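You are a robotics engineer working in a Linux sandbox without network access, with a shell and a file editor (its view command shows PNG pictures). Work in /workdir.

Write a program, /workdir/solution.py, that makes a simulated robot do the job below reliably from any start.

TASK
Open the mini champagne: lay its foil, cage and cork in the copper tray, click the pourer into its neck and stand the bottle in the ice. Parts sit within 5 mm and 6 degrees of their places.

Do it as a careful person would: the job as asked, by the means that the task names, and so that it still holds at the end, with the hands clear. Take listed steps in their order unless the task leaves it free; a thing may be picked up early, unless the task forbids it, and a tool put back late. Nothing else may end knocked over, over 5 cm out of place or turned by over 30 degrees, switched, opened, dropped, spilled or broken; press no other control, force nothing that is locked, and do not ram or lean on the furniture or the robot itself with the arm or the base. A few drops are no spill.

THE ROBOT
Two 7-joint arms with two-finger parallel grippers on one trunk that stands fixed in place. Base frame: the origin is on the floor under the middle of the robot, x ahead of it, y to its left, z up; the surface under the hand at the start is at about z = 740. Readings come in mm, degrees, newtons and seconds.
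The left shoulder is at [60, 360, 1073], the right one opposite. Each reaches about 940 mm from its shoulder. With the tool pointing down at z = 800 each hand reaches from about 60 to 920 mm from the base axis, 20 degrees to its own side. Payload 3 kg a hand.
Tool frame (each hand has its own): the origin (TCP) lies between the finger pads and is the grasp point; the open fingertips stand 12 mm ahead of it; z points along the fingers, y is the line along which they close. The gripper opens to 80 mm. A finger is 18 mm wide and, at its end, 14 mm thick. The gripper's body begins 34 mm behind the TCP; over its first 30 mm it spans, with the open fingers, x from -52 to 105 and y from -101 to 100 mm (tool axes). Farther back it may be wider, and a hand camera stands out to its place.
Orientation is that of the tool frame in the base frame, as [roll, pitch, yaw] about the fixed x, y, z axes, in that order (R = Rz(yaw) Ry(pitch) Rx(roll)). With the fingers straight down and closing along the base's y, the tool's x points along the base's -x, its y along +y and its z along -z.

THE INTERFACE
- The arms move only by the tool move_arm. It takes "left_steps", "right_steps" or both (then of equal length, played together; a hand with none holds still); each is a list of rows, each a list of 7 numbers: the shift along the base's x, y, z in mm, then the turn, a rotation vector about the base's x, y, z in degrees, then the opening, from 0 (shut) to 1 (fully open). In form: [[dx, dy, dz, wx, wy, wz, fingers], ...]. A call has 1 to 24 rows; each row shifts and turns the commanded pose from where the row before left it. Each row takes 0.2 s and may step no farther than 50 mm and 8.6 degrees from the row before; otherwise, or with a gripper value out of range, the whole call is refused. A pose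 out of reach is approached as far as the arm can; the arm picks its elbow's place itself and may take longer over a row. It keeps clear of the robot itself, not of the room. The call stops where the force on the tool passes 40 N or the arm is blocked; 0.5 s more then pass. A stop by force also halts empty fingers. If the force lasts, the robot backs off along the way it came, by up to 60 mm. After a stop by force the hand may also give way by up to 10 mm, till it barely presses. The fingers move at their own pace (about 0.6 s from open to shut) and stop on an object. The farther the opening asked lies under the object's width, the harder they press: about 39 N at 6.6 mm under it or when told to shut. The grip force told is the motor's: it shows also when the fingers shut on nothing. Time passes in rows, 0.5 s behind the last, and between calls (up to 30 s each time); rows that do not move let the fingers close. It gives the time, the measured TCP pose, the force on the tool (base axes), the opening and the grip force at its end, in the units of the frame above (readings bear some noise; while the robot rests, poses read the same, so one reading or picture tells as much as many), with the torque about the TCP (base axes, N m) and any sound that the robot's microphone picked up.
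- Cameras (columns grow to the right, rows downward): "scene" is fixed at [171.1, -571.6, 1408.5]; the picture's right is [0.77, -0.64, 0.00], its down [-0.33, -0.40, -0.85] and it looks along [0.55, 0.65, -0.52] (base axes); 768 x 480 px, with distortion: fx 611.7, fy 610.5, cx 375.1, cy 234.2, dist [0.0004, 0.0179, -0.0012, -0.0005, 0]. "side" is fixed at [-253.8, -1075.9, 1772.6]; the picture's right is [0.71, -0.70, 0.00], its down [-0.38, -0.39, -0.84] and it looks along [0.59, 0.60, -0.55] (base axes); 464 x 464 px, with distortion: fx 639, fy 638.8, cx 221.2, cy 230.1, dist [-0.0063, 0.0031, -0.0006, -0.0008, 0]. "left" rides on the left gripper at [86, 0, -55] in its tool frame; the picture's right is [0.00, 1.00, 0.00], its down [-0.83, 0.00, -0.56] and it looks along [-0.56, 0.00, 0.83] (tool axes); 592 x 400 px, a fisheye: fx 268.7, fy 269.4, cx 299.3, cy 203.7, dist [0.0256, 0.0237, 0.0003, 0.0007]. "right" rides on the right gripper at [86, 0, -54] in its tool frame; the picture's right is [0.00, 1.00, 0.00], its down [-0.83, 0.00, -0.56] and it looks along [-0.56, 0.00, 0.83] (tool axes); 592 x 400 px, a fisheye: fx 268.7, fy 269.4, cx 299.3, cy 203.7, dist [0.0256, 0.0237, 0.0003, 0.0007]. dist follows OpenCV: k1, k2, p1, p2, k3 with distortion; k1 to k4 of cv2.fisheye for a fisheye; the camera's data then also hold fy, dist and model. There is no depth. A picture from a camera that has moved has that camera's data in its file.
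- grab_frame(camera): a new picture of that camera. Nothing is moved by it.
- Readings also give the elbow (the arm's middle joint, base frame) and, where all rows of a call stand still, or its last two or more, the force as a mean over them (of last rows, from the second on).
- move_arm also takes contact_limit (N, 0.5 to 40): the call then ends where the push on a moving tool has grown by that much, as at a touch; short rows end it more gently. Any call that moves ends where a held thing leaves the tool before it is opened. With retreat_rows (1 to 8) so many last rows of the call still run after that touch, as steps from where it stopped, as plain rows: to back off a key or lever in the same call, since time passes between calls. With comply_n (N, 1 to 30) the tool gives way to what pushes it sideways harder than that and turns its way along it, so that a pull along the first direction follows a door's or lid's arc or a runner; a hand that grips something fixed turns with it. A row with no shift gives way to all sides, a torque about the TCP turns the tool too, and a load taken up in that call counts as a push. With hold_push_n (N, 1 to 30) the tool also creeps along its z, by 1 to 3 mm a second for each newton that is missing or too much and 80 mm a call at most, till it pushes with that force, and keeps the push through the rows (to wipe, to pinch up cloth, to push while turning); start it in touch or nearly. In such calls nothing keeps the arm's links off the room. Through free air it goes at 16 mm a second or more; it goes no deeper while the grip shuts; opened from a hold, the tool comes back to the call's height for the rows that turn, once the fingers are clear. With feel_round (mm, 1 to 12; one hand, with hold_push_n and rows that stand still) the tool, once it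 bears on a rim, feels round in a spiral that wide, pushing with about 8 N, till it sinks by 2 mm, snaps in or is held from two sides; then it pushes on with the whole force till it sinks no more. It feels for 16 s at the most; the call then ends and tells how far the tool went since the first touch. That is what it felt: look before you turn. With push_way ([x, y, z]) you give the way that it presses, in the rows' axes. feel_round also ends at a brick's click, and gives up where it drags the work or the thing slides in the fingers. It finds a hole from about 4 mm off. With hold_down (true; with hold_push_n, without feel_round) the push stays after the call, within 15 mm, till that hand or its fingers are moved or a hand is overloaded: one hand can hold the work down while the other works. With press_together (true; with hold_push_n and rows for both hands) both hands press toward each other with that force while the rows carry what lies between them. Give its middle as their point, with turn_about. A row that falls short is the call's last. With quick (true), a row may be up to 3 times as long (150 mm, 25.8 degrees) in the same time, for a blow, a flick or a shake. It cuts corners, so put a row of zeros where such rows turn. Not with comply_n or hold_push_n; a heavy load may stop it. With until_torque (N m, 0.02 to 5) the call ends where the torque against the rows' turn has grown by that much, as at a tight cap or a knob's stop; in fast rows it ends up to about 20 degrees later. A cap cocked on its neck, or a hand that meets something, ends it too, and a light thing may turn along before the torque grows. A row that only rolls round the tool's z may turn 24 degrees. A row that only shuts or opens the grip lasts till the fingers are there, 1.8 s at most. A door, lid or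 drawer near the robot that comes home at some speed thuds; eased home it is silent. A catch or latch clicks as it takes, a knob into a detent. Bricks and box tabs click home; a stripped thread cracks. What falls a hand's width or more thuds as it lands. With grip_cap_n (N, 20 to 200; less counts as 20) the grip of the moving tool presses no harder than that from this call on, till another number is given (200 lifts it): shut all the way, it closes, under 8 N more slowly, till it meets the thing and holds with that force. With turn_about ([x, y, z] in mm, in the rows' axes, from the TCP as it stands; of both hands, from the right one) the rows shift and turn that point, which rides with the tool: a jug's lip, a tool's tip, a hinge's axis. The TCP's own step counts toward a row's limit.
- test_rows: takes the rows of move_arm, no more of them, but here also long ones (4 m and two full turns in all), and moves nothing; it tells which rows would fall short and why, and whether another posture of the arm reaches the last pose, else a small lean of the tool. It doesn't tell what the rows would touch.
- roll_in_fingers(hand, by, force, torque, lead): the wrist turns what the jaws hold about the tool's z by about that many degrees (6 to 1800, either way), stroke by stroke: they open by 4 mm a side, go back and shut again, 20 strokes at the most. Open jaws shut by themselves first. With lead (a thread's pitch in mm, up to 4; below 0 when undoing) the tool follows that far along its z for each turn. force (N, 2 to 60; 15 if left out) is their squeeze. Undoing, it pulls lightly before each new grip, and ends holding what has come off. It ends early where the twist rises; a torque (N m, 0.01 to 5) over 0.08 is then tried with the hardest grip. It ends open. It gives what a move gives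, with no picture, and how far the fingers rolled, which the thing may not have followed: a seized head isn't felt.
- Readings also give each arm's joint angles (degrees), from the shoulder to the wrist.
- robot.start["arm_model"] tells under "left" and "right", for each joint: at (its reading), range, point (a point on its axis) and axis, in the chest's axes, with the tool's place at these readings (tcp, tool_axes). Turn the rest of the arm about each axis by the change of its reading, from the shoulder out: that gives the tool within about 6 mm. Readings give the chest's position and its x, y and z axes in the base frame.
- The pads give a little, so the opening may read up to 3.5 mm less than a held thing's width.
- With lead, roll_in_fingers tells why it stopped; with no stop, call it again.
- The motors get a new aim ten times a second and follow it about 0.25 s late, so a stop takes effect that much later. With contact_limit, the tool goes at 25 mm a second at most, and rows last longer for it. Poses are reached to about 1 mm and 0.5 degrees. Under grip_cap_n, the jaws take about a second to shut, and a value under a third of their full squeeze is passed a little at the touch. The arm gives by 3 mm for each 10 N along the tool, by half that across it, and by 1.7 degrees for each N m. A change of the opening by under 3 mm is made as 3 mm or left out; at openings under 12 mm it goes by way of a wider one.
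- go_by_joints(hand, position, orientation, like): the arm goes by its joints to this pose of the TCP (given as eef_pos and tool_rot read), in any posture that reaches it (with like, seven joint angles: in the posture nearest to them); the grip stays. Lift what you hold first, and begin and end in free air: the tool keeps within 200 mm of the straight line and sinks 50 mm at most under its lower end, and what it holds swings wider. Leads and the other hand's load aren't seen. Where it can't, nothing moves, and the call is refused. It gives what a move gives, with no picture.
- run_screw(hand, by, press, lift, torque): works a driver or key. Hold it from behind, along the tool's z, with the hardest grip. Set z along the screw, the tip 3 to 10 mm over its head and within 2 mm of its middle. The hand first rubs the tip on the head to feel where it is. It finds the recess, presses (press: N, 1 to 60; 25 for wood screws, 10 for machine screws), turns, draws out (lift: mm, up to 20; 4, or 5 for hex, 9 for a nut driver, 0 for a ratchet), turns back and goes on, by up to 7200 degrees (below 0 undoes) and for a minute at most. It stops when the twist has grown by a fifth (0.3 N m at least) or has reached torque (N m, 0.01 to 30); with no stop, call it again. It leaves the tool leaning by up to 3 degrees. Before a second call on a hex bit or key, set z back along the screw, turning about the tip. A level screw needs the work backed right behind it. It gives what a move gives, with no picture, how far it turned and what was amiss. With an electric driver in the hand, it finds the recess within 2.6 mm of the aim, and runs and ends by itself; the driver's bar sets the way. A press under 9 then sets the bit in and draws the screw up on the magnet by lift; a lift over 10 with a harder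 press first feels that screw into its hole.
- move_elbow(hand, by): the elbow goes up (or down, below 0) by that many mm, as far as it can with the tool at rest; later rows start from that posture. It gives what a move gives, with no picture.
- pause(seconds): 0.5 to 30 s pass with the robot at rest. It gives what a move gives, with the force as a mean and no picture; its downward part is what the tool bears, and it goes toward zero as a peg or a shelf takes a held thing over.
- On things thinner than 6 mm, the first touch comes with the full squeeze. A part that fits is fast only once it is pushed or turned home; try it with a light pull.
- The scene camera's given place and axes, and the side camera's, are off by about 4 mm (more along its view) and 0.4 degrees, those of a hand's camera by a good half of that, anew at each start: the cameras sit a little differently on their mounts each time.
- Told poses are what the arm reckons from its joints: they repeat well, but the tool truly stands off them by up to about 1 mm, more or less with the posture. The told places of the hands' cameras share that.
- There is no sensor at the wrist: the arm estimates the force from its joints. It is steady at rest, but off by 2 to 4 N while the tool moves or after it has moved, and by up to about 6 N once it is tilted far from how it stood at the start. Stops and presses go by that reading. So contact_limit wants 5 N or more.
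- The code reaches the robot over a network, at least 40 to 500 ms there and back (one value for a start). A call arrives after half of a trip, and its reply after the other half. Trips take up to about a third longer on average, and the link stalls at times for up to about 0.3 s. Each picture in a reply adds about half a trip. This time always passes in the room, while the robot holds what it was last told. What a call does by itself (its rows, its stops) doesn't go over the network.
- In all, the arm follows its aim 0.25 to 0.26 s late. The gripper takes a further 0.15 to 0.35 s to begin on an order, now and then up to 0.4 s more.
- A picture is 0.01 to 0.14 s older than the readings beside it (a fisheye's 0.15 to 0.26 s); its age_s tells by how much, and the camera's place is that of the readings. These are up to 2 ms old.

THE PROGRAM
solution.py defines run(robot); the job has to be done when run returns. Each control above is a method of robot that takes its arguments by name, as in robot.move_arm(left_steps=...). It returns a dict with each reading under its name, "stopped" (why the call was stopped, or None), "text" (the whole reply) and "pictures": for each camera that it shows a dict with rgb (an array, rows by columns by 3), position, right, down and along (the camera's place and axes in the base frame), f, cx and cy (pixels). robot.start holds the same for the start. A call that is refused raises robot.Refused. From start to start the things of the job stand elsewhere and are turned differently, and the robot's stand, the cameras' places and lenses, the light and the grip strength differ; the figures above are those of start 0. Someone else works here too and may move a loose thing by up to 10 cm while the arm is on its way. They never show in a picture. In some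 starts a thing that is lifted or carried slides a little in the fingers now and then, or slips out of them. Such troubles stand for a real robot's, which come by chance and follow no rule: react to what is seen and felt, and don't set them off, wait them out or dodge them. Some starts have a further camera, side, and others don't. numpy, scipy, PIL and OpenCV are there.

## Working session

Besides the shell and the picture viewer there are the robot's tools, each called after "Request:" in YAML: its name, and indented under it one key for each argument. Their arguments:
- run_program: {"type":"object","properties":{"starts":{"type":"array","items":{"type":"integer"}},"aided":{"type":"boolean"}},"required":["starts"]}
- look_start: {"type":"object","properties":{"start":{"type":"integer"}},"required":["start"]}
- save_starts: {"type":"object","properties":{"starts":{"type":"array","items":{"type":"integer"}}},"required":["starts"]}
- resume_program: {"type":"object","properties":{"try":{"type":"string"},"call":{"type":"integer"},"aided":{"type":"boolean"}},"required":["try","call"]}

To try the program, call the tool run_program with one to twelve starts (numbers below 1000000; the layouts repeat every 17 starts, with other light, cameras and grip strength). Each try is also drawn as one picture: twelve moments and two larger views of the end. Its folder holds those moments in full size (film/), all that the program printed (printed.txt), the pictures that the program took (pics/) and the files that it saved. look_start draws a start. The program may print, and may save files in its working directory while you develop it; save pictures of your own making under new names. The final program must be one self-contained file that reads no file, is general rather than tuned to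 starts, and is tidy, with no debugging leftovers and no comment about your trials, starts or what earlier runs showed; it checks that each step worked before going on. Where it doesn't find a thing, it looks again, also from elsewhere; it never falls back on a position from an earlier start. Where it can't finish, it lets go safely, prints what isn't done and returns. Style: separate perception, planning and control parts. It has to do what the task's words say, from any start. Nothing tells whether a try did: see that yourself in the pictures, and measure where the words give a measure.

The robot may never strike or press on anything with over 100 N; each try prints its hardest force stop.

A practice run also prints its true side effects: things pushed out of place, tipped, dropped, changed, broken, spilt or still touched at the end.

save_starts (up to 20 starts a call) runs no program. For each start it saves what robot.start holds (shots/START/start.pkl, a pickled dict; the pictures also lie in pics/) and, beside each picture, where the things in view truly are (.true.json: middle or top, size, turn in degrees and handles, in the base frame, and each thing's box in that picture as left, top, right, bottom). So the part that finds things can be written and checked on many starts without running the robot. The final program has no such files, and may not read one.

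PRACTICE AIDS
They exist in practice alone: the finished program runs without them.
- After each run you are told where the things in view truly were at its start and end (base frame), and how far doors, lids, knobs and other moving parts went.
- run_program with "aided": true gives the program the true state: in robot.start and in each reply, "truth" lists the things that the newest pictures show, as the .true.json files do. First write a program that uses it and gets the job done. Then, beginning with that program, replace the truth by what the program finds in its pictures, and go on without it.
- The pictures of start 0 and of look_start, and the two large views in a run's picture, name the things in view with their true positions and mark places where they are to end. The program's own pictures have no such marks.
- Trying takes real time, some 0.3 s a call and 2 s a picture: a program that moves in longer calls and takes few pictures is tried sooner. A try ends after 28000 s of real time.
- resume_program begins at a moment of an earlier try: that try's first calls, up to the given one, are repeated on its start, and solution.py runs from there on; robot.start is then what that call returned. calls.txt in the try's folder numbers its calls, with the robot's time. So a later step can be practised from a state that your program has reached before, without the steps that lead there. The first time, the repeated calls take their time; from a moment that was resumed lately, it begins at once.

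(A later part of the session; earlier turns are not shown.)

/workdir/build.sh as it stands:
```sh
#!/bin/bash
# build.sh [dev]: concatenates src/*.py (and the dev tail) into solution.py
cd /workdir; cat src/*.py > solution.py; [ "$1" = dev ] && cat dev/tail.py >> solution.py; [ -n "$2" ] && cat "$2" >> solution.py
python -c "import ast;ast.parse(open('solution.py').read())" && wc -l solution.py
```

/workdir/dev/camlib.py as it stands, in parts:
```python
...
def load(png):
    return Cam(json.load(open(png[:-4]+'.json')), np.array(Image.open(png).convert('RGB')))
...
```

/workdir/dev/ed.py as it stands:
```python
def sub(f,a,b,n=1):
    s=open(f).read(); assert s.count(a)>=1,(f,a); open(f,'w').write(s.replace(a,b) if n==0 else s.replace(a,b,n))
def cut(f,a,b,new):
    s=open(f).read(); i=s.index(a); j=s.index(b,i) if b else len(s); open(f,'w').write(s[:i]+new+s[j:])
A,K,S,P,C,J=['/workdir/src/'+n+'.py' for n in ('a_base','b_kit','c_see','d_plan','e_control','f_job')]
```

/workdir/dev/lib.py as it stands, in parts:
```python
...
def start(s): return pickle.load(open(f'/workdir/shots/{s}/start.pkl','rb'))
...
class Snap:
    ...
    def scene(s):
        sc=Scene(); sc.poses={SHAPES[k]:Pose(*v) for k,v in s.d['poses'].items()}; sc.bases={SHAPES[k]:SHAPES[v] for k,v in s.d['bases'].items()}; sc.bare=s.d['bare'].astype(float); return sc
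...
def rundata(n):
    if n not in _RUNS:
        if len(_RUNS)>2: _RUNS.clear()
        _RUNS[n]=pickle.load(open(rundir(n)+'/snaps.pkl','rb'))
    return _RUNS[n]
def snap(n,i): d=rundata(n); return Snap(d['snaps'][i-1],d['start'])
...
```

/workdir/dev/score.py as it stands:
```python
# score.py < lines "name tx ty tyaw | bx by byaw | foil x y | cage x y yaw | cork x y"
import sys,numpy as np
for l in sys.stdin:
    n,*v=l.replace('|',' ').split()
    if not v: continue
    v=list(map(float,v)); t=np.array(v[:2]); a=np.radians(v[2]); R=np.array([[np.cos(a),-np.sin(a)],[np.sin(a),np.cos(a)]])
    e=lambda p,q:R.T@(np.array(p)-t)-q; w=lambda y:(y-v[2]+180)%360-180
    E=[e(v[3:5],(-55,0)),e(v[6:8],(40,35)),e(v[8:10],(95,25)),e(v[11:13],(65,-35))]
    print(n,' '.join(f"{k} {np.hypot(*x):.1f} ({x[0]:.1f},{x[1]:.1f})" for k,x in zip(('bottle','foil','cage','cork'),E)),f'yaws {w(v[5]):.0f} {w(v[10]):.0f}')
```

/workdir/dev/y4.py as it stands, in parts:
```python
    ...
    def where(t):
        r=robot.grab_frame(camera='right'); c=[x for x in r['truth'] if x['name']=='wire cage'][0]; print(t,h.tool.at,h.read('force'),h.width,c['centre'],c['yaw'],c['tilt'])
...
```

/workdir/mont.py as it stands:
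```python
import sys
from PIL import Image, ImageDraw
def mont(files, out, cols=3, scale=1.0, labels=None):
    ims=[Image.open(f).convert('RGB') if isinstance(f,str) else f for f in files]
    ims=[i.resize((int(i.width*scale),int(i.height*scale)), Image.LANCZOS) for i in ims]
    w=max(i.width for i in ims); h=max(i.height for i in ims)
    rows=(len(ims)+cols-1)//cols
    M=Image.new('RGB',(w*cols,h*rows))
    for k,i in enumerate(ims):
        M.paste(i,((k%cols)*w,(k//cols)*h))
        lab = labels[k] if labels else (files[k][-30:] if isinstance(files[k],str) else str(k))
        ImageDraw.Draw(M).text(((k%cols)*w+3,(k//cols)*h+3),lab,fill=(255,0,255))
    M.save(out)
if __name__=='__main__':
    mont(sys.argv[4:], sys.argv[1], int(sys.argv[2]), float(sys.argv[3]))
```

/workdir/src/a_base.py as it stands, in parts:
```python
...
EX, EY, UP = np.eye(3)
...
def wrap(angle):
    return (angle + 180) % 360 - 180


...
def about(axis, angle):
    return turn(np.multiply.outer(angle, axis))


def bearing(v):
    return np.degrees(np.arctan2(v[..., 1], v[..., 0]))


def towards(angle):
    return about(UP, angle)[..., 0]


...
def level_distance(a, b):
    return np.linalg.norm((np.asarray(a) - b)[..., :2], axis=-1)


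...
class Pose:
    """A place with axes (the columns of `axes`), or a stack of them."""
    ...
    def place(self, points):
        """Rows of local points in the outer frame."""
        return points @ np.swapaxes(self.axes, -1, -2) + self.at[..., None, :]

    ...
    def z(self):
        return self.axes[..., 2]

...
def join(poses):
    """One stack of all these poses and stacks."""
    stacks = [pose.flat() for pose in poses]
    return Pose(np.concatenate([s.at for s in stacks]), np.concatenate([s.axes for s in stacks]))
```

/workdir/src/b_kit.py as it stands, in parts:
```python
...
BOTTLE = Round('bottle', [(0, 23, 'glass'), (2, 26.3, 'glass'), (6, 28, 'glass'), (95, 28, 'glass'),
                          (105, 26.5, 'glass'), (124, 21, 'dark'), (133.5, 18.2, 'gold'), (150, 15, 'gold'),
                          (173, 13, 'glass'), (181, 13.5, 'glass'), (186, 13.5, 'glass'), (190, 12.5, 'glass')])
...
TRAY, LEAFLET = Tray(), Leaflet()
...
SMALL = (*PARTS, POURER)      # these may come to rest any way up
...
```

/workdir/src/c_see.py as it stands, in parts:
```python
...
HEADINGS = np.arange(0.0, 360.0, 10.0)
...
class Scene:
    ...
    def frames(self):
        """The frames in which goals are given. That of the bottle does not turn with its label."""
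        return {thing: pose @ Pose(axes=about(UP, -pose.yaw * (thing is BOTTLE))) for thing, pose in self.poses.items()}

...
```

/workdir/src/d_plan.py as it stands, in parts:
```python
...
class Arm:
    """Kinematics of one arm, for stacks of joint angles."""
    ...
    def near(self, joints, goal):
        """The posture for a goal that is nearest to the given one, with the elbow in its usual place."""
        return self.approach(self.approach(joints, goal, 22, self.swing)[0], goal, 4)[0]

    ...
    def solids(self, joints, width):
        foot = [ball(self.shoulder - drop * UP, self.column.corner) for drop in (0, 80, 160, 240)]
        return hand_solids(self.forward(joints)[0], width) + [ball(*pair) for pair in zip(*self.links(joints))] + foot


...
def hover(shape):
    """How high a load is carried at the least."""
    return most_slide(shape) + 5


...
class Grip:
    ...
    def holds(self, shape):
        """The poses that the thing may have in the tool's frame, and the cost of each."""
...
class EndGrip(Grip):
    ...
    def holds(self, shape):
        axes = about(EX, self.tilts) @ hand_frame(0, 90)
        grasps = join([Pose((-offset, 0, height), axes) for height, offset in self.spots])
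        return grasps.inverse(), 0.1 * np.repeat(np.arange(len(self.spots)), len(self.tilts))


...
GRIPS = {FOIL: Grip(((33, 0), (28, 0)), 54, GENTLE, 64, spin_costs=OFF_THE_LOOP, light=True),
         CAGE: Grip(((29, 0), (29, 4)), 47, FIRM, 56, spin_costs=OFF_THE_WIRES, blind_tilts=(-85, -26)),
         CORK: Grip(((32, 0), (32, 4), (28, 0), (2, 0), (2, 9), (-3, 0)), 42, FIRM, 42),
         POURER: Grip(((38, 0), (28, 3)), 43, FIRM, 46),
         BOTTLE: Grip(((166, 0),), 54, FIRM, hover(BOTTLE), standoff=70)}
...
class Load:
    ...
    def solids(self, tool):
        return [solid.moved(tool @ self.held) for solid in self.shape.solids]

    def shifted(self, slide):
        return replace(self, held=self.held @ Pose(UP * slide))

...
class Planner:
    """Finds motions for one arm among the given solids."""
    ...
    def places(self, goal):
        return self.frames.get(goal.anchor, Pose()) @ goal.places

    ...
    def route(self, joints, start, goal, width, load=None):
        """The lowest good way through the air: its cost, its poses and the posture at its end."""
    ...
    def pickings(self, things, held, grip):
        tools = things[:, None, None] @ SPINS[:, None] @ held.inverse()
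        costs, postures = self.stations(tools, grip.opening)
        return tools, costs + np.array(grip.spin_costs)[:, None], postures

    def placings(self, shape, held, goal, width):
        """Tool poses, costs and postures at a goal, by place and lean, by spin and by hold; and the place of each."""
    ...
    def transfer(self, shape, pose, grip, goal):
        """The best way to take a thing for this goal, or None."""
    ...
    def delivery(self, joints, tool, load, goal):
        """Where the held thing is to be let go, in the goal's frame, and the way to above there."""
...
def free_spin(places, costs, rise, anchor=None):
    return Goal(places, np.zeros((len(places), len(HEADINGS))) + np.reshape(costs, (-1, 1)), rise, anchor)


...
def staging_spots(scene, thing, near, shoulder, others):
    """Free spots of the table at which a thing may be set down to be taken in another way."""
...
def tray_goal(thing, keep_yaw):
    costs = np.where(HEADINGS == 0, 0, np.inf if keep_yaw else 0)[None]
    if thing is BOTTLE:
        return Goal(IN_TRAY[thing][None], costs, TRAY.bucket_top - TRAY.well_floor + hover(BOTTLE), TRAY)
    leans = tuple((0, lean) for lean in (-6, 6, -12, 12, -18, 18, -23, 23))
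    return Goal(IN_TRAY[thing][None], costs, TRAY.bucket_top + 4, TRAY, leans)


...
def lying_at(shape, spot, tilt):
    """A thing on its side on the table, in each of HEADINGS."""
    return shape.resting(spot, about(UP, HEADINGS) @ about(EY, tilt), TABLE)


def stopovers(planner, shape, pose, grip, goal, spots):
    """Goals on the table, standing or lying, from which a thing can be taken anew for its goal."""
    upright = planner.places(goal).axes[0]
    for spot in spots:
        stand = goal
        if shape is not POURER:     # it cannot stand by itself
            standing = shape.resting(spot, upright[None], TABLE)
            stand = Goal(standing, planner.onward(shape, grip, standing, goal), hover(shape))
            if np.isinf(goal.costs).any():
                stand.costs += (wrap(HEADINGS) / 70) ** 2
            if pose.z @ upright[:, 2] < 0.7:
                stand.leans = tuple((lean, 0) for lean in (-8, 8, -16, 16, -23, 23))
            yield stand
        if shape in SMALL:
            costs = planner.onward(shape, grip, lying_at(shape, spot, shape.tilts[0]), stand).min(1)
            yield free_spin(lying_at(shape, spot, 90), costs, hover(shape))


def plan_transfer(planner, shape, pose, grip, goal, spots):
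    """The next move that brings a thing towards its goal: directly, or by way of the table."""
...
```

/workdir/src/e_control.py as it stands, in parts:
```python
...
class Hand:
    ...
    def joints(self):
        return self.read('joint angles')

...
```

```bash
cd /workdir/dev && export OMP_NUM_THREADS=1 OPENBLAS_NUM_THREADS=1 && cat > z10.py <<'E'
from lib import *
n=(101,256); s=snap(n,31); sc=s.scene(); st=s.st; arm=Arm(st,'right')
pl=Planner(arm,sc.solids(BOTTLE)+s.other,sc.frames())
shape,pose,grip,goal=sc.shape(BOTTLE),sc.pose(BOTTLE),GRIPS[BOTTLE],tray_goal(BOTTLE,True)
spots=staging_spots(sc,BOTTLE,pose.at,arm.shoulder,pl.solids); print(pose.at,pose.yaw,sc.pose(TRAY).yaw,spots)
held,hc=grip.holds(shape); print('holds',len(held),hc)
picks,pc,post=(a[0] for a in pl.pickings(pose[None],held,grip)); print('pick spins',HEADINGS[np.isfinite(pc).any(1)], 'by hold',np.isfinite(pc).sum(0))
pls,c,_,_=pl.placings(shape,held,goal,grip.opening); print('place spins',HEADINGS[np.isfinite(c).any((0,2))],np.isfinite(c).sum((0,1)))
t=time.time(); print('direct',pl.transfer(shape,pose,grip,goal),time.time()-t)
for stop in stopovers(pl,shape,pose,grip,goal,spots):
    t=time.time(); r=pl.transfer(shape,pose,grip,stop); print(stop.places.at,stop.costs.round(1),r and r.cost,time.time()-t)
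E
python z10.py
```

```text
[627.66  78.89 739.35] 153.79996245688872 -68.0149684396591 [array([627.66,  78.89, 740.  ]), array([ 650., -300.,  740.]), array([ 660., -370.,  740.]), array([ 640., -230.,  740.])]
holds 13 [0.   0.   0.   0.   0.   0.   0.11 0.04 0.   0.   0.   0.   0.  ]
pick spins [  0.  10.  20.  30.  40.  50.  80.  90. 100. 110. 120. 130. 140. 150. 160. 170. 280. 290. 300. 310. 320. 330. 340. 350.] by hold [ 0 10 11 16 17 18 19  8  7  7  7  7  0]
place spins [110. 120. 130. 140. 150. 160. 170. 180. 190. 200. 210. 220. 230. 240. 250. 260. 270. 280. 290. 300. 310. 320. 330. 340. 350.] [ 0 13 15 16 16 16 18  7  6  6  0  0  0]
direct None 0.7689054012298584
[[627.66  78.89 740.  ]] [[0.5 0.5 0.6 0.7 0.8 1.  1.2 1.5 1.8 2.2 2.5 3.  3.4 3.9 4.5 5.1 5.7 6.4 7.1 6.4 5.7 5.1 4.5 3.9 3.4 3.  2.5 2.2 1.8 1.5 1.2 1.  0.8 0.7 0.6 0.5]] None 2.52962589263916
[[ 650. -300.  740.]] [[0.5 0.5 0.6 0.7 0.8 1.  1.2 1.5 1.8 2.2 2.5 3.  3.4 3.9 4.5 5.1 5.7 6.4 7.1 6.4 5.7 5.1 4.5 3.9 3.4 3.  2.5 2.2 1.8 1.5 1.2 1.  0.8 0.7 0.6 0.5]] None 4.235272645950317
[[ 660. -370.  740.]] [[0.5 0.5 0.6 0.7 0.8 1.  1.2 1.5 1.8 2.2 2.5 3.  3.4 3.9 4.5 5.1 5.7 6.4 7.1 6.4 5.7 5.1 4.5 3.9 3.4 3.  2.5 2.2 1.8 1.5 1.2 1.  0.8 0.7 0.6 0.5]] None 4.135389089584351
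[[ 640. -230.  740.]] [[0.5 0.5 0.6 0.7 0.8 1.  1.2 1.5 1.8 2.2 2.5 3.  3.4 3.9 4.5 5.1 5.7 6.4 7.1 6.4 5.7 5.1 4.5 3.9 3.4 3.  2.5 2.2 1.8 1.5 1.2 1.  0.8 0.7 0.6 0.5]] None 4.414465665817261
```

```bash
cd /workdir/dev && export OMP_NUM_THREADS=1 OPENBLAS_NUM_THREADS=1 && sed -i '/^t=time.time(); print(.direct/,$d' z10.py && cat >> z10.py <<'E'
_c=Planner.carriage
def c(self,joints,start,place,load,rise):
    r=_c(self,joints,start,place,load,rise)
    h=lambda t: wrap(bearing(t.axes[:,1])-90)
    above=place.shifted(rise*UP); ro=self.route(joints,start,above,load.grip.opening,load)[0]
    print(f"h{h(start):.0f}->{h(place):.0f} tilt {np.degrees(np.arctan2(start.z@towards(h(start)),-start.z[2])):.0f} q{joints.round().astype(int)} route {ro:.1f} all {r[0]:.1f}"); return r
Planner.carriage=c
stop=next(stopovers(pl,shape,pose,grip,goal,spots)); pl.transfer(shape,pose,grip,stop)
E
python z10.py | tail -n +5 | head -40; sed -n 290,310p ../src/d_plan.py
```

```text
h-126->-38 tilt -52 q[ 39  30   2 102 114  10  57] route 0.0 all inf
h154->-58 tilt -52 q[ 46  35   1  96 -68  55 -63] route inf all inf
h154->-48 tilt -52 q[ 46  35   1  96 -68  55 -63] route inf all inf
h-46->122 tilt -53 q[26 50  0 68 49 86 57] route inf all inf
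h164->-48 tilt -52 q[ 44  32   1 101 -75  46 -64] route inf all inf
h-46->132 tilt -53 q[26 50  0 68 49 86 57] route inf all inf
h164->-38 tilt -52 q[ 44  32   1 101 -75  46 -64] route inf all inf
h144->-58 tilt -60 q[ 49  40   0  89 -68  69 -57] route inf all inf
h144->-68 tilt -60 q[ 49  40   0  89 -68  69 -57] route inf all inf
h-126->-38 tilt -60 q[ 37  29   2 103 133  17  38] route 0.0 all inf
h154->-48 tilt -60 q[ 48  36   0  96 -75  60 -57] route inf all inf
h-46->132 tilt -60 q[24 53  0 64 55 92 56] route inf all inf
h164->-48 tilt -60 q[ 46  33   1 101 -84  51 -56] route inf all inf
h-116->-38 tilt -60 q[ 37  29   0 106 116  26  47] route 0.0 all inf
h154->-78 tilt -60 q[ 48  36   0  96 -75  60 -57] route inf all inf
h144->-58 tilt -67 q[ 51  42   0  88 -74  74 -53] route inf all inf
h144->-68 tilt -67 q[ 51  42   0  88 -74  74 -53] route inf all inf

    def gap(self, solids, tools):
        heights = np.linspace(0, self.shape.length, 3 + int(self.shape.length // 12))
        rings = np.concatenate([RING[::5] * self.shape.radius_at(h) + UP * h for h in heights])
        sunk = join([tools, tools.shifted((10 - most_slide(self.shape)) * UP)])
        return clearance(solids, sunk, self.held.place(rings), floor=TABLE - ROOMY_GAP)

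    def solids(self, tool):
        return [solid.moved(tool @ self.held) for solid in self.shape.solids]

    def shifted(self, slide):
        return replace(self, held=self.held @ Pose(UP * slide))

    def slid(self, width):
        """The load as it must have slid along its axis for the fingers to be this far apart."""
        heights = self.height, *np.arange(self.shape.length)
        fitting = [height for height in heights if fits_between(self.grip.width(self.shape, height), width)]
        return self.shifted(min((self.height - height for height in fitting), key=abs, default=0))


@dataclass(eq=False)
```

```bash
cd /workdir/dev && export OMP_NUM_THREADS=1 OPENBLAS_NUM_THREADS=1 && cat > e_.py <<'E'
from ed import *
sub(P,'''            yield stand
        if shape in SMALL:''','''            yield stand
            if shape is BOTTLE:     # the wrist may not manage the whole turn at once
                turns = np.abs(wrap(standing[0].yaw + HEADINGS - pose.yaw))
                yield replace(stand, costs=np.where(turns < 70, stand.costs, np.inf))
        if shape in SMALL:''')
E
python e_.py; cat > z11.py <<'E'
from lib import *
half=int(sys.argv[1])
runs=[(101,256),(99,247),(99,241),(99,249),(99,236),(99,237),(99,251),(86,222),(86,223),(86,225),(86,226),(86,227),(86,228),(86,229),(87,231),(87,233),(87,235),(85,221)]
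for n in runs[half::2]:
    S=rundata(n)['snaps']
    i=[i for i,s in enumerate(S) if s['load'] and s['load'][0]=='bottle' and s['side']=='right']
    j=[k for k,s in enumerate(S) if s['bases'].get('pourer')=='bottle' and 'bottle' in s['poses'] and s['reading']['left_grip_force']<1]
    s=snap(n,j[0]+1); sc=s.scene(); arm=Arm(s.st,'right'); pose0=sc.pose(BOTTLE); out=[]
    for d in (0,-25,25,90,180,-90):
        sc.poses[BOTTLE]=pose0@Pose(axes=about(UP,d)); t=time.time(); hops=[]
        for hop in range(4):
            pl=Planner(arm,sc.solids(BOTTLE)+s.other,sc.frames()); pose=sc.pose(BOTTLE); goal=tray_goal(BOTTLE,True)
            spots=staging_spots(sc,BOTTLE,pose.at,arm.shoulder,pl.solids)
            tr=plan_transfer(pl,sc.shape(BOTTLE),pose,GRIPS[BOTTLE],goal,spots)
            if tr is None: hops.append('NONE'); break
            if tr.goal is goal: hops.append('ok'); break
            lifted=tr.pick.shifted(tr.load.grip.lift*UP); q=arm.near(tr.posture,lifted)
            try: place,_=pl.delivery(q,lifted,tr.load,tr.goal)
            except NoWay: hops.append('NODELIV'); break
            hops.append(f"{wrap(place.yaw-pose.yaw):.0f}{'*' if np.isinf(tr.goal.costs).sum()>15 else ''}{'m' if level_distance(place.at,pose.at)>5 else ''}"); sc.poses[BOTTLE]=place
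        out.append(f"[{wrap(sc.pose(TRAY).yaw-pose0.yaw-d):.0f}: {' '.join(hops)}]")
    print(n[1]%17,*out,flush=True)
E
(python z11.py 0 > /tmp/z11_0.txt 2>&1 &) ; timeout 560 python z11.py 1 > /tmp/z11_1.txt 2>&1; sleep 5; cat /tmp/z11_?.txt
```

```text
1 [132: 72 ok] [157: NONE] [107: 77 ok] [42: ok] [-48: ok] [-138: -78 ok]
3 [-16: ok] [9: ok] [-41: ok] [-106: ok] [164: -86 ok] [74: 64 ok]
15 [-122: ok] [-97: ok] [-147: -77 ok] [148: 78 60 ok] [58: 48 ok] [-32: ok]
13 [-101: ok] [-76: ok] [-126: ok] [169: -141m ok] [79: 69 ok] [-11: ok]
2 [-90: ok] [-65: ok] [-115: ok] [180: -80 ok] [90: 70 ok] [-0: ok]
5 [83: ok] [108: ok] [58: ok] [-7: ok] [-97: ok] [173: ok]
7 [124: 74 ok] [149: NONE] [99: 69 ok] [34: ok] [-56: ok] [-146: -126m ok]
10 [168: 178m ok] [-167: -157m ok] [143: 153m ok] [78: 68 ok] [-12: ok] [-102: ok]
14 [78: 68 ok] [103: 83 ok] [53: ok] [-12: ok] [-102: ok] [168: 178m ok]
9 [69: 59 ok] [94: 64 ok] [44: ok] [-21: ok] [-111: ok] [159: 69 70 ok]
11 [-36: ok] [-11: ok] [-61: ok] [-126: ok] [144: -86 ok] [54: 44 ok]
16 [-23: ok] [2: ok] [-48: ok] [-113: ok] [157: 167m ok] [67: ok]
1 [143: 163m ok] [168: -162m ok] [118: 78 ok] [53: ok] [-37: ok] [-127: ok]
4 [144: 124m ok] [169: -161m ok] [119: 69 ok] [54: ok] [-36: ok] [-126: -76 ok]
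6 [-1: ok] [24: ok] [-26: ok] [-91: ok] [179: -161m ok] [89: 69 ok]
8 [-87: ok] [-62: ok] [-112: ok] [-177: -167m ok] [93: 73 ok] [3: ok]
12 [-123: ok] [-98: ok] [-148: -138m ok] [147: 127m ok] [57: ok] [-33: ok]
0 [139: 79 ok] [164: -86 ok] [114: 74 ok] [49: ok] [-41: ok] [-131: -81 ok]
```

```bash
cd /workdir/dev && export OMP_NUM_THREADS=1 OPENBLAS_NUM_THREADS=1 && cat > z12.py <<'E'
from lib import *
n=(101,256); S=rundata(n)['snaps']
j=[k for k,s in enumerate(S) if s['bases'].get('pourer')=='bottle' and 'bottle' in s['poses'] and s['reading']['left_grip_force']<1]
s=snap(n,j[0]+1); sc=s.scene(); arm=Arm(s.st,'right'); sc.poses[BOTTLE]=sc.pose(BOTTLE)@Pose(axes=about(UP,-25))
pl=Planner(arm,sc.solids(BOTTLE)+s.other,sc.frames())
shape,pose,grip,goal=sc.shape(BOTTLE),sc.pose(BOTTLE),GRIPS[BOTTLE],tray_goal(BOTTLE,True)
spots=staging_spots(sc,BOTTLE,pose.at,arm.shoulder,pl.solids); print(j,pose.at,pose.yaw,sc.pose(TRAY).yaw,spots)
_c=Planner.carriage
def c(self,joints,start,place,load,rise):
    r=_c(self,joints,start,place,load,rise)
    h=lambda t: wrap(bearing(t.axes[:,1])-90)
    above=place.shifted(rise*UP); ro,_,q=self.route(joints,start,above,load.grip.opening,load)
    print(f"h{h(start):.0f}->{h(place):.0f} tilt {np.degrees(np.arctan2(start.z@towards(h(start)),-start.z[2])):.0f} q{joints.round().astype(int)} route {ro:.1f} all {r[0]:.1f}", q is not None and q.round().astype(int)); return r
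Planner.carriage=c
for stop in islice(stopovers(pl,shape,pose,grip,goal,spots),1,2):
    print(stop.costs.round(1)); print(pl.transfer(shape,pose,grip,stop))
E
python z12.py | cut -c1-260
```

```text
[29, 30, 35, 36] [629.03  80.24 740.  ] 134.8 -68.0149684396591 [array([629.03,  80.24, 740.  ]), array([ 650., -330.,  740.]), array([ 650., -260.,  740.]), array([ 690., -390.,  740.])]
[[0.5 0.5 0.6 0.7 0.8 1.  1.2 1.5 1.8 2.2 2.5 3.  3.4 3.9 4.5 5.1 5.7 6.4 7.1 6.4 5.7 5.1 4.5 3.9 3.4 3.  2.5 2.2 1.8 1.5 1.2 1.  0.8 0.7 0.6 0.5]]
h155->-38 tilt -53 q[ 46  34   1  96 -69  54 -63] route inf all inf False
h155->-28 tilt -53 q[ 46  34   1  96 -69  54 -63] route inf all inf False
h165->-28 tilt -53 q[ 44  32   1 101 -76  45 -64] route 1.0 all inf [  4  50 -14  64  28 117  19]
h165->-18 tilt -53 q[ 44  32   1 101 -76  45 -64] route 0.8 all inf [  6  54 -14  57  22 121  12]
h145->-48 tilt -60 q[ 49  40   0  89 -69  68 -57] route inf all inf False
h-65->72 tilt -52 q[27 40  0 86 59 68 61] route inf all inf False
h-65->82 tilt -52 q[27 40  0 86 59 68 61] route inf all inf False
h175->-18 tilt -53 q[ 41  30   1 104 -84  36 -65] route 0.7 all inf [  5  54 -14  57  22 121  12]
h-55->82 tilt -52 q[26 45  0 77 54 77 59] route inf all inf False
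h145->-38 tilt -60 q[ 49  40   0  89 -69  68 -57] route inf all inf False
h-75->72 tilt -52 q[29 36 -1 93 66 58 62] route inf all inf False
h175->-8 tilt -53 q[ 41  30   1 104 -84  36 -65] route 0.7 all inf [  7  57 -14  52  16 125   4]
h-75->62 tilt -52 q[29 36 -1 93 66 58 62] route inf all inf False
h-55->92 tilt -52 q[26 45  0 77 54 77 59] route inf all inf False
h155->-38 tilt -60 q[ 48  36   0  96 -76  59 -57] route inf all inf False
h-85->62 tilt -52 q[31 33 -1 99 73 49 64] route inf all inf False
h-45->92 tilt -52 q[26 51  0 66 49 88 57] route inf all inf False
h155->-28 tilt -60 q[ 48  36   0  96 -76  59 -57] route inf all inf False
h-85->52 tilt -52 q[31 33 -1 99 73 49 64] route inf all inf False
h-175->-8 tilt -53 q[ 38  29   1 105 -93  27 -64] route 0.6 all inf [  7  57 -14  52  16 125   4]
h-175->2 tilt -53 q[ 38  29   1 105 -93  27 -64] route 0.6 all inf [ 10  58 -14  50   9 126  -4]
h-45->102 tilt -52 q[26 51  0 66 49 88 57] route inf all inf False
None
```

```bash
cd /workdir && grep -n "^def stopovers" -A24 src/d_plan.py; cat dev/ed.py; cat dev/e_.py
```

```text
744:def stopovers(planner, shape, pose, grip, goal, spots):
745-    """Goals on the table, standing or lying, from which a thing can be taken anew for its goal."""
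746-    upright = planner.places(goal).axes[0]
747-    for spot in spots:
748-        stand = goal
749-        if shape is not POURER:     # it cannot stand by itself
750-            standing = shape.resting(spot, upright[None], TABLE)
751-            stand = Goal(standing, planner.onward(shape, grip, standing, goal), hover(shape))
752-            if np.isinf(goal.costs).any():
753-                stand.costs += (wrap(HEADINGS) / 70) ** 2
754-            if pose.z @ upright[:, 2] < 0.7:
755-                stand.leans = tuple((lean, 0) for lean in (-8, 8, -16, 16, -23, 23))
756-            yield stand
757-            if shape is BOTTLE:     # the wrist may not manage the whole turn at once
758-                turns = np.abs(wrap(standing[0].yaw + HEADINGS - pose.yaw))
759-                yield replace(stand, costs=np.where(turns < 70, stand.costs, np.inf))
760-        if shape in SMALL:
761-            costs = planner.onward(shape, grip, lying_at(shape, spot, shape.tilts[0]), stand).min(1)
762-            yield free_spin(lying_at(shape, spot, 90), costs, hover(shape))
763-
764-
765-def plan_transfer(planner, shape, pose, grip, goal, spots):
766-    """The next move that brings a thing towards its goal: directly, or by way of the table."""
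767-    best = planner.transfer(shape, pose, grip, replace(goal, leans=()))
768-    if goal.leans and (best is None or best.cost > 1.5):
def sub(f,a,b,n=1):
    s=open(f).read(); assert s.count(a)>=1,(f,a); open(f,'w').write(s.replace(a,b) if n==0 else s.replace(a,b,n))
def cut(f,a,b,new):
    s=open(f).read(); i=s.index(a); j=s.index(b,i) if b else len(s); open(f,'w').write(s[:i]+new+s[j:])
A,K,S,P,C,J=['/workdir/src/'+n+'.py' for n in ('a_base','b_kit','c_see','d_plan','e_control','f_job')]
from ed import *
sub(P,'''            yield stand
        if shape in SMALL:''','''            yield stand
            if shape is BOTTLE:     # the wrist may not manage the whole turn at once
                turns = np.abs(wrap(standing[0].yaw + HEADINGS - pose.yaw))
                yield replace(stand, costs=np.where(turns < 70, stand.costs, np.inf))
        if shape in SMALL:''')
```

```bash
cd /workdir/dev && export OMP_NUM_THREADS=1 OPENBLAS_NUM_THREADS=1 && cat > e_.py <<'E'
from ed import *
sub(P,'''            if shape is BOTTLE:     # the wrist may not manage the whole turn at once
                turns = np.abs(wrap(standing[0].yaw + HEADINGS - pose.yaw))
                yield replace(stand, costs=np.where(turns < 70, stand.costs, np.inf))
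''','')
sub(P,'''            yield free_spin(lying_at(shape, spot, 90), costs, hover(shape))
''','''            yield free_spin(lying_at(shape, spot, 90), costs, hover(shape))
        else:   # the wrist may not manage the bottle's whole turn at once
            turns = np.abs(wrap(stand.places[0].yaw + HEADINGS - pose.yaw))
            yield replace(stand, costs=np.where(turns < 80, stand.costs, np.inf))
''')
E
python e_.py; sed -i 's/for d in (0,-25,25,90,180,-90):/for d in wrap(sc.pose(TRAY).yaw-pose0.yaw-np.array([100,120,135,150,165,180,-165,-150,-135])):/' z11.py
(python z11.py 0 > /tmp/z11_0.txt 2>&1 &) ; timeout 570 python z11.py 1 > /tmp/z11_1.txt 2>&1; sleep 5; cat /tmp/z11_?.txt
```

```text
1 [100: 70 ok] [120: 70 ok] [135: 75 ok] [150: 70* ok] [165: 75* 70 ok] [180: -70* -70 ok] [-165: -75* ok] [-150: -70* ok] [-135: ok]
3 [100: 80 ok] [120: 80 ok] [135: -85 -80 ok] [150: -80 -80 ok] [165: -85 ok] [-180: -80 ok] [-165: -75 ok] [-150: -80 ok] [-135: -75 ok]
15 [100: 70 ok] [120: 80 ok] [135: 75 50 ok] [150: 80 60 ok] [165: 75 70 ok] [-180: -80 ok] [-165: -85 ok] [-150: -80 ok] [-135: ok]
13 [100: 70 ok] [120: 70 ok] [135: 75 ok] [150: 70* 70 ok] [165: 75* 70 ok] [-180: -70* ok] [-165: -75* ok] [-150: -70* ok] [-135: ok]
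2 [100: 70 ok] [120: 80 ok] [135: 75 ok] [150: 80 60 ok] [165: 75 70 ok] [-180: -80 ok] [-165: -85 ok] [-150: -80 ok] [-135: -85 ok]
5 [100: ok] [120: ok] [135: ok] [150: ok] [165: ok] [-180: ok] [-165: ok] [-150: ok] [-135: ok]
7 [100: 70 ok] [120: 70 ok] [135: 75 ok] [150: 70* 60 ok] [165: 75* 70 ok] [-180: 70* 70 ok] [-165: -75* ok] [-150: -70* ok] [-135: -75 ok]
10 [100: 80 ok] [120: 90 ok] [135: 85 ok] [150: 70* 70 ok] [165: 75* 70 ok] [-180: 80* 80 ok] [-165: -75* ok] [-150: -70* ok] [-135: -85 ok]
14 [100: 80 ok] [120: 90 ok] [135: 85 ok] [150: 70* 70 ok] [165: 75* 70 ok] [-180: -70* ok] [-165: -75* ok] [-150: -70* ok] [-135: -85 ok]
9 [100: 70 ok] [120: 70 ok] [135: 75 ok] [150: 70 60 ok] [165: 75 70 ok] [-180: -70 ok] [-165: -75 ok] [-150: -70 ok] [-135: ok]
11 [100: 80 ok] [120: 80 ok] [135: 85 ok] [150: -90 ok] [165: -85 ok] [-180: -80 ok] [-165: -75 ok] [-150: -80 ok] [-135: ok]
16 [100: 80 ok] [120: 90 ok] [135: 85 ok] [150: 70* 70 ok] [165: 75* 70 ok] [-180: -80* ok] [-165: -75* ok] [-150: ok] [-135: ok]
1 [100: 80 ok] [120: 80 ok] [135: 75 ok] [150: 70* 60 ok] [165: 75* 70 ok] [-180: -80* ok] [-165: -75* ok] [-150: -80* ok] [-135: -85 ok]
4 [100: 70 ok] [120: 70 ok] [135: 75 ok] [150: 70* 70 ok] [165: 75* 70 ok] [-180: -80* ok] [-165: -75* ok] [-150: -80* ok] [-135: -65 ok]
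6 [100: 80 ok] [120: 80 ok] [135: 85 ok] [150: 70* ok] [165: 75* 70 ok] [-180: 70* 80 ok] [-165: -75* ok] [-150: -80* ok] [-135: ok]
8 [100: 80 ok] [120: 80 ok] [135: 85 ok] [150: 70* 60 ok] [165: 75* 70 ok] [-180: 70* 80 ok] [-165: -75* ok] [-150: -70* ok] [-135: ok]
12 [100: 80 ok] [120: 80 ok] [135: 75 ok] [150: 70* ok] [165: 75* 70 ok] [-180: 70* 80 ok] [-165: -75* ok] [-150: -70* ok] [-135: -75 ok]
```

```bash
cd /workdir && pgrep -fa z11.py; cat /tmp/z11_?.txt | grep -c "NONE\|NODELIV"; wc -l /tmp/z11_?.txt; ./build.sh && awk 'length>120' solution.py | wc -l; diff dev/final_098.py solution.py; cp solution.py dev/final_102.py; md5sum solution.py
```

```text
0
   9 /tmp/z11_0.txt
   8 /tmp/z11_1.txt
  17 total
2520 solution.py
0
1792a1793,1795
>         else:   # the wrist may not manage the bottle's whole turn at once
>             turns = np.abs(wrap(stand.places[0].yaw + HEADINGS - pose.yaw))
>             yield replace(stand, costs=np.where(turns < 80, stand.costs, np.inf))
cd6ed87b6d27d82b4a9c5a690865b113  solution.py
```

Request:
run_program:
  starts: [262,263,264,265,266,267,273,290]

```text
start 262: the program ran to its end; ended at 593 s after 283 calls; force stops 0; side effects: none; picture: runs/102_start262/film.png
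truly, at the start (base frame, mm): chiller tray middle [873.0, -170.0, 788.0], turned 61.0 degrees; mini champagne bottle middle [709.0, 62.0, 835.0], turned -32.0 degrees; gold foil middle [709.0, 62.0, 932.0], turned -32.0 degrees; copper pourer middle [685.0, -140.0, 777.0], turned -90.0 degrees
truly, at the end (base frame, mm): chiller tray middle [832.0, -181.0, 788.0], turned 82.0 degrees; mini champagne bottle middle [825.0, -234.0, 851.0], turned 80.0 degrees; gold foil middle [801.0, -135.0, 765.0], turned -88.0 degrees; wire cage middle [819.0, -82.0, 761.0], turned 83.0 degrees; small cork middle [874.0, -121.0, 761.0], turned -112.0 degrees; copper pourer middle [825.0, -234.0, 962.0], turned 28.0 degrees
The job is done.

start 263: the program ran to its end; ended at 468 s after 220 calls; force stops 0; side effects: none; picture: runs/102_start263/film.png
truly, at the start (base frame, mm): chiller tray middle [777.0, -132.0, 788.0], turned -87.0 degrees; mini champagne bottle middle [620.0, 41.0, 835.0], turned 2.0 degrees; gold foil middle [620.0, 41.0, 932.0], turned 2.0 degrees; copper pourer middle [585.0, -40.0, 777.0], turned -90.0 degrees
truly, at the end (base frame, mm): chiller tray middle [777.0, -132.0, 788.0], turned -87.0 degrees; mini champagne bottle middle [773.0, -76.0, 851.0], turned -87.0 degrees; gold foil middle [813.0, -171.0, 765.0], turned -31.0 degrees; wire cage middle [807.0, -227.0, 761.0], turned -86.0 degrees; small cork middle [745.0, -199.0, 761.0], turned 139.0 degrees; copper pourer middle [773.0, -76.0, 962.0], turned 176.0 degrees
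The job is done.

start 264: the program ran to its end; ended at 488 s after 250 calls; force stops 0; side effects: none; picture: runs/102_start264/film.png
truly, at the start (base frame, mm): chiller tray middle [798.0, -129.0, 788.0], turned -9.0 degrees; mini champagne bottle middle [761.0, 172.0, 835.0], turned -91.0 degrees; gold foil middle [761.0, 172.0, 932.0], turned -91.0 degrees; copper pourer middle [635.0, 10.0, 777.0], turned -90.0 degrees
truly, at the end (base frame, mm): chiller tray middle [758.0, -145.0, 788.0], turned -30.0 degrees; mini champagne bottle middle [709.0, -116.0, 851.0], turned -31.0 degrees; gold foil middle [809.0, -134.0, 765.0], turned -134.0 degrees; wire cage middle [852.0, -169.0, 761.0], turned -31.0 degrees; small cork middle [796.0, -207.0, 761.0], turned -107.0 degrees; copper pourer middle [709.0, -116.0, 962.0], turned -5.0 degrees
The job is done.

start 265: the program ran to its end; ended at 583 s after 268 calls; force stops 0; side effects: none; picture: runs/102_start265/film.png
truly, at the start (base frame, mm): chiller tray middle [733.0, -139.0, 788.0], turned -72.0 degrees; mini champagne bottle middle [714.0, 91.0, 835.0], turned 119.0 degrees; gold foil middle [714.0, 91.0, 932.0], turned 119.0 degrees; copper pourer middle [585.0, -40.0, 777.0], turned -90.0 degrees
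truly, at the end (base frame, mm): chiller tray middle [733.0, -139.0, 788.0], turned -72.0 degrees; mini champagne bottle middle [716.0, -87.0, 851.0], turned -72.0 degrees; gold foil middle [780.0, -167.0, 765.0], turned 76.0 degrees; wire cage middle [786.0, -222.0, 761.0], turned -73.0 degrees; small cork middle [719.0, -213.0, 761.0], turned 5.0 degrees; copper pourer middle [716.0, -87.0, 962.0], turned 87.0 degrees
The job is done.

start 266: the program ran to its end; ended at 480 s after 239 calls; force stops 0; side effects: none; picture: runs/102_start266/film.png
truly, at the start (base frame, mm): chiller tray middle [766.0, -71.0, 788.0], turned -95.0 degrees; mini champagne bottle middle [669.0, 194.0, 835.0], turned -52.0 degrees; gold foil middle [669.0, 194.0, 932.0], turned -52.0 degrees; copper pourer middle [585.0, -40.0, 777.0], turned -90.0 degrees
truly, at the end (base frame, mm): chiller tray middle [766.0, -71.0, 788.0], turned -95.0 degrees; mini champagne bottle middle [770.0, -15.0, 851.0], turned -96.0 degrees; gold foil middle [796.0, -113.0, 765.0], turned -133.0 degrees; wire cage middle [783.0, -167.0, 761.0], turned -95.0 degrees; small cork middle [725.0, -133.0, 761.0], turned -31.0 degrees; copper pourer middle [770.0, -15.0, 962.0], turned -116.0 degrees
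The job is done.

start 267: the program ran to its end; ended at 553 s after 280 calls; force stops 0; side effects: none; picture: runs/102_start267/film.png
truly, at the start (base frame, mm): chiller tray middle [777.0, -208.0, 788.0], turned -3.0 degrees; mini champagne bottle middle [662.0, 100.0, 835.0], turned 125.0 degrees; gold foil middle [662.0, 100.0, 932.0], turned 125.0 degrees; copper pourer middle [635.0, -90.0, 777.0], turned -90.0 degrees
truly, at the end (base frame, mm): chiller tray middle [732.0, -218.0, 788.0], turned -4.0 degrees; mini champagne bottle middle [679.0, -214.0, 851.0], turned -4.0 degrees; gold foil middle [775.0, -186.0, 765.0], turned 105.0 degrees; wire cage middle [828.0, -202.0, 761.0], turned -4.0 degrees; small cork middle [795.0, -259.0, 761.0], turned -9.0 degrees; copper pourer middle [679.0, -214.0, 962.0], turned 151.0 degrees
The job is done.

start 273: the program ran to its end; ended at 710 s after 302 calls; force stops 0; side effects: none; picture: runs/102_start273/film.png
truly, at the start (base frame, mm): chiller tray middle [824.0, -166.0, 788.0], turned -68.0 degrees; mini champagne bottle middle [768.0, 147.0, 835.0], turned 167.0 degrees; gold foil middle [768.0, 147.0, 932.0], turned 167.0 degrees; copper pourer middle [635.0, -90.0, 777.0], turned -90.0 degrees
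truly, at the end (base frame, mm): chiller tray middle [824.0, -166.0, 788.0], turned -68.0 degrees; mini champagne bottle middle [804.0, -115.0, 851.0], turned -67.0 degrees; gold foil middle [872.0, -192.0, 765.0], turned 43.0 degrees; wire cage middle [884.0, -244.0, 761.0], turned -68.0 degrees; small cork middle [817.0, -239.0, 761.0], turned 15.0 degrees; copper pourer middle [804.0, -115.0, 962.0], turned 66.0 degrees
Trying again, since the bottle slid down in the fingers.
The job is done.

start 290: the program ran to its end; ended at 478 s after 255 calls; force stops 0; side effects: none; picture: runs/102_start290/film.png
truly, at the start (base frame, mm): chiller tray middle [824.0, -166.0, 788.0], turned -68.0 degrees; mini champagne bottle middle [768.0, 147.0, 835.0], turned 167.0 degrees; gold foil middle [768.0, 147.0, 932.0], turned 167.0 degrees; copper pourer middle [635.0, -90.0, 777.0], turned -90.0 degrees
truly, at the end (base frame, mm): chiller tray middle [824.0, -166.0, 788.0], turned -68.0 degrees; mini champagne bottle middle [803.0, -114.0, 851.0], turned -66.0 degrees; gold foil middle [870.0, -187.0, 765.0], turned 35.0 degrees; wire cage middle [883.0, -242.0, 761.0], turned -67.0 degrees; small cork middle [817.0, -239.0, 761.0], turned -94.0 degrees; copper pourer middle [803.0, -114.0, 962.0], turned 69.0 degrees
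The job is done.
```

```bash
cd /workdir && python dev/score.py <<'E'
262 832 -181 82 825 -234 80 801 -135 819 -82 83 874 -121
263 777 -132 -87 773 -76 -87 813 -171 807 -227 -86 745 -199
264 758 -145 -30 709 -116 -31 809 -134 852 -169 -31 796 -207
265 733 -139 -72 716 -87 -72 780 -167 786 -222 -73 719 -213
266 766 -71 -95 770 -15 -96 796 -113 783 -167 -95 725 -133
267 732 -218 -4 679 -214 -4 775 -186 828 -202 -4 795 -259
273 824 -166 -68 804 -115 -67 872 -192 884 -244 -68 817 -239
290 824 -166 -68 803 -114 -66 870 -187 883 -242 -67 817 -239
E
```

```text
262 bottle 1.6 (1.5,-0.4) foil 2.4 (1.2,2.1) cage 2.1 (1.2,1.7) cork 1.8 (0.3,1.8) yaws -2 1
263 bottle 1.6 (-1.1,-1.1) foil 1.4 (0.8,-1.1) cage 1.4 (1.4,-0.0) cork 0.5 (0.2,-0.5) yaws 0 1
264 bottle 2.0 (-1.9,0.6) foil 1.3 (-1.3,0.0) cage 2.0 (-1.6,1.2) cork 1.1 (-1.1,0.3) yaws -1 -1
265 bottle 0.3 (0.3,-0.1) foil 1.6 (1.2,1.0) cage 0.4 (0.3,-0.2) cork 1.6 (1.1,-1.2) yaws 0 -1
266 bottle 1.4 (-1.1,-0.9) foil 1.6 (-0.8,-1.5) cage 0.9 (-0.8,0.3) cork 0.6 (0.3,-0.4) yaws -1 0
267 bottle 1.9 (1.9,0.3) foil 0.7 (0.7,-0.1) cage 2.4 (-0.3,-2.3) cork 1.7 (0.7,-1.5) yaws 0 0
273 bottle 0.6 (0.2,0.6) foil 2.1 (2.1,-0.2) cage 1.4 (-0.2,1.4) cork 1.2 (0.1,1.2) yaws 1 0
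290 bottle 1.1 (-1.1,0.0) foil 3.3 (-3.3,-0.2) cage 2.7 (-2.4,1.2) cork 1.2 (0.1,1.2) yaws 2 1
```

Request:
run_program:
  starts: [268,269,270,271,272,274,275,276]

```text
start 268: the program ran to its end; ended at 481 s after 241 calls; force stops 0; side effects: none; picture: runs/103_start268/film.png
truly, at the start (base frame, mm): chiller tray middle [821.0, -152.0, 788.0], turned 88.0 degrees; mini champagne bottle middle [774.0, 129.0, 835.0], turned -166.0 degrees; gold foil middle [774.0, 129.0, 932.0], turned -166.0 degrees; copper pourer middle [685.0, -90.0, 777.0], turned -90.0 degrees
truly, at the end (base frame, mm): chiller tray middle [802.0, -188.0, 788.0], turned 88.0 degrees; mini champagne bottle middle [801.0, -243.0, 851.0], turned 91.0 degrees; gold foil middle [769.0, -147.0, 765.0], turned -170.0 degrees; wire cage middle [780.0, -92.0, 761.0], turned 88.0 degrees; small cork middle [839.0, -125.0, 761.0], turned -7.0 degrees; copper pourer middle [801.0, -243.0, 962.0], turned -146.0 degrees
The job is done.

start 269: the program ran to its end; ended at 460 s after 239 calls; force stops 0; side effects: none; picture: runs/103_start269/film.png
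truly, at the start (base frame, mm): chiller tray middle [798.0, -154.0, 788.0], turned -82.0 degrees; mini champagne bottle middle [730.0, 74.0, 835.0], turned -167.0 degrees; gold foil middle [730.0, 74.0, 932.0], turned -167.0 degrees; copper pourer middle [585.0, -40.0, 777.0], turned -90.0 degrees
truly, at the end (base frame, mm): chiller tray middle [798.0, -154.0, 788.0], turned -82.0 degrees; mini champagne bottle middle [790.0, -99.0, 851.0], turned -81.0 degrees; gold foil middle [839.0, -188.0, 765.0], turned 149.0 degrees; wire cage middle [837.0, -244.0, 761.0], turned -82.0 degrees; small cork middle [774.0, -223.0, 761.0], turned -61.0 degrees; copper pourer middle [790.0, -99.0, 962.0], turned 13.0 degrees
The job is done.

start 270: the program ran to its end; ended at 448 s after 214 calls; force stops 0; side effects: none; picture: runs/103_start270/film.png
truly, at the start (base frame, mm): chiller tray middle [795.0, -60.0, 788.0], turned 107.0 degrees; mini champagne bottle middle [686.0, 188.0, 835.0], turned -129.0 degrees; gold foil middle [686.0, 188.0, 932.0], turned -129.0 degrees; copper pourer middle [585.0, -40.0, 777.0], turned -90.0 degrees
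truly, at the end (base frame, mm): chiller tray middle [795.0, -60.0, 788.0], turned 107.0 degrees; mini champagne bottle middle [811.0, -113.0, 851.0], turned 107.0 degrees; gold foil middle [750.0, -31.0, 765.0], turned -16.0 degrees; wire cage middle [743.0, 24.0, 761.0], turned 107.0 degrees; small cork middle [809.0, 15.0, 761.0], turned -27.0 degrees; copper pourer middle [811.0, -113.0, 962.0], turned 151.0 degrees
The job is done.

start 271: the program ran to its end; ended at 599 s after 266 calls; force stops 0; side effects: none; picture: runs/103_start271/film.png
truly, at the start (base frame, mm): chiller tray middle [772.0, -69.0, 788.0], turned 58.0 degrees; mini champagne bottle middle [771.0, 153.0, 835.0], turned 82.0 degrees; gold foil middle [771.0, 153.0, 932.0], turned 82.0 degrees; copper pourer middle [585.0, -40.0, 777.0], turned -90.0 degrees
truly, at the end (base frame, mm): chiller tray middle [734.0, -88.0, 788.0], turned 79.0 degrees; mini champagne bottle middle [723.0, -143.0, 851.0], turned 81.0 degrees; gold foil middle [708.0, -41.0, 765.0], turned 29.0 degrees; copper pourer middle [723.0, -143.0, 962.0], turned -45.0 degrees
The job is done.

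start 272: the program ran to its end; ended at 530 s after 264 calls; force stops 0; side effects: none; picture: runs/103_start272/film.png
truly, at the start (base frame, mm): chiller tray middle [744.0, -154.0, 788.0], turned -72.0 degrees; mini champagne bottle middle [650.0, 150.0, 835.0], turned 150.0 degrees; gold foil middle [650.0, 150.0, 932.0], turned 150.0 degrees; copper pourer middle [585.0, -40.0, 777.0], turned -90.0 degrees
truly, at the end (base frame, mm): chiller tray middle [744.0, -154.0, 788.0], turned -72.0 degrees; mini champagne bottle middle [727.0, -102.0, 851.0], turned -72.0 degrees; gold foil middle [792.0, -181.0, 765.0], turned 83.0 degrees; wire cage middle [797.0, -235.0, 761.0], turned -73.0 degrees; small cork middle [730.0, -227.0, 761.0], turned -25.0 degrees; copper pourer middle [727.0, -102.0, 962.0], turned 60.0 degrees
The job is done.

start 274: the program ran to its end; ended at 481 s after 221 calls; force stops 0; side effects: none; picture: runs/103_start274/film.png
truly, at the start (base frame, mm): chiller tray middle [766.0, -83.0, 788.0], turned -51.0 degrees; mini champagne bottle middle [604.0, 144.0, 835.0], turned 37.0 degrees; gold foil middle [604.0, 144.0, 932.0], turned 37.0 degrees; copper pourer middle [585.0, -40.0, 777.0], turned -90.0 degrees
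truly, at the end (base frame, mm): chiller tray middle [766.0, -83.0, 788.0], turned -51.0 degrees; mini champagne bottle middle [732.0, -39.0, 851.0], turned -50.0 degrees; gold foil middle [819.0, -94.0, 765.0], turned -2.0 degrees; wire cage middle [846.0, -141.0, 761.0], turned -50.0 degrees; small cork middle [780.0, -155.0, 761.0], turned 111.0 degrees; copper pourer middle [732.0, -39.0, 962.0], turned 165.0 degrees
The job is done.

start 275: the program ran to its end; ended at 525 s after 289 calls; force stops 0; side effects: none; picture: runs/103_start275/film.png
truly, at the start (base frame, mm): chiller tray middle [751.0, -59.0, 788.0], turned -176.0 degrees; mini champagne bottle middle [621.0, 134.0, 835.0], turned -165.0 degrees; gold foil middle [621.0, 134.0, 932.0], turned -165.0 degrees; copper pourer middle [585.0, -40.0, 777.0], turned -90.0 degrees
truly, at the end (base frame, mm): chiller tray middle [751.0, -59.0, 788.0], turned -176.0 degrees; mini champagne bottle middle [808.0, -55.0, 851.0], turned -176.0 degrees; gold foil middle [714.0, -97.0, 765.0], turned 159.0 degrees; wire cage middle [659.0, -92.0, 761.0], turned -175.0 degrees; small cork middle [682.0, -28.0, 761.0], turned -92.0 degrees; copper pourer middle [808.0, -55.0, 962.0], turned -91.0 degrees
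The job is done.

start 276: the program ran to its end; ended at 1140 s after 544 calls; force stops 0; side effects: none; picture: runs/103_start276/film.png
truly, at the start (base frame, mm): chiller tray middle [819.0, -111.0, 788.0], turned -56.0 degrees; mini champagne bottle middle [738.0, 188.0, 835.0], turned 162.0 degrees; gold foil middle [738.0, 188.0, 932.0], turned 162.0 degrees; copper pourer middle [635.0, 10.0, 777.0], turned -90.0 degrees
truly, at the end (base frame, mm): chiller tray middle [778.0, -126.0, 788.0], turned -56.0 degrees; mini champagne bottle middle [607.0, 146.0, 835.0], turned 165.0 degrees; gold foil middle [607.0, 146.0, 933.0], turned 161.0 degrees; copper pourer middle [635.0, 10.0, 777.0], turned -90.0 degrees
Trying again, since the cage came along inside the foil.
Trying again, since the cage came along inside the foil.
Trying again, since the cage came along inside the foil.
Trying again, since the cage came along inside the foil.
Trying again, since the cage came along inside the foil.
Trying again, since the cage came along inside the foil.
Trying again, since the cage came along inside the foil.
Trying again, since the cage came along inside the foil.
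Trying again, since the cage came along inside the foil.
Trying again, since the cage came along inside the foil.
Stopped, since the foil does not get to its place. Not done: lay the foil in the tray; lay the cage in the tray; lay the cork in the tray; click the pourer into the neck; put right what has been moved in the tray; stand the bottle in the ice; see that the pourer still holds; see that the parts are in place; move the hands clear.
```

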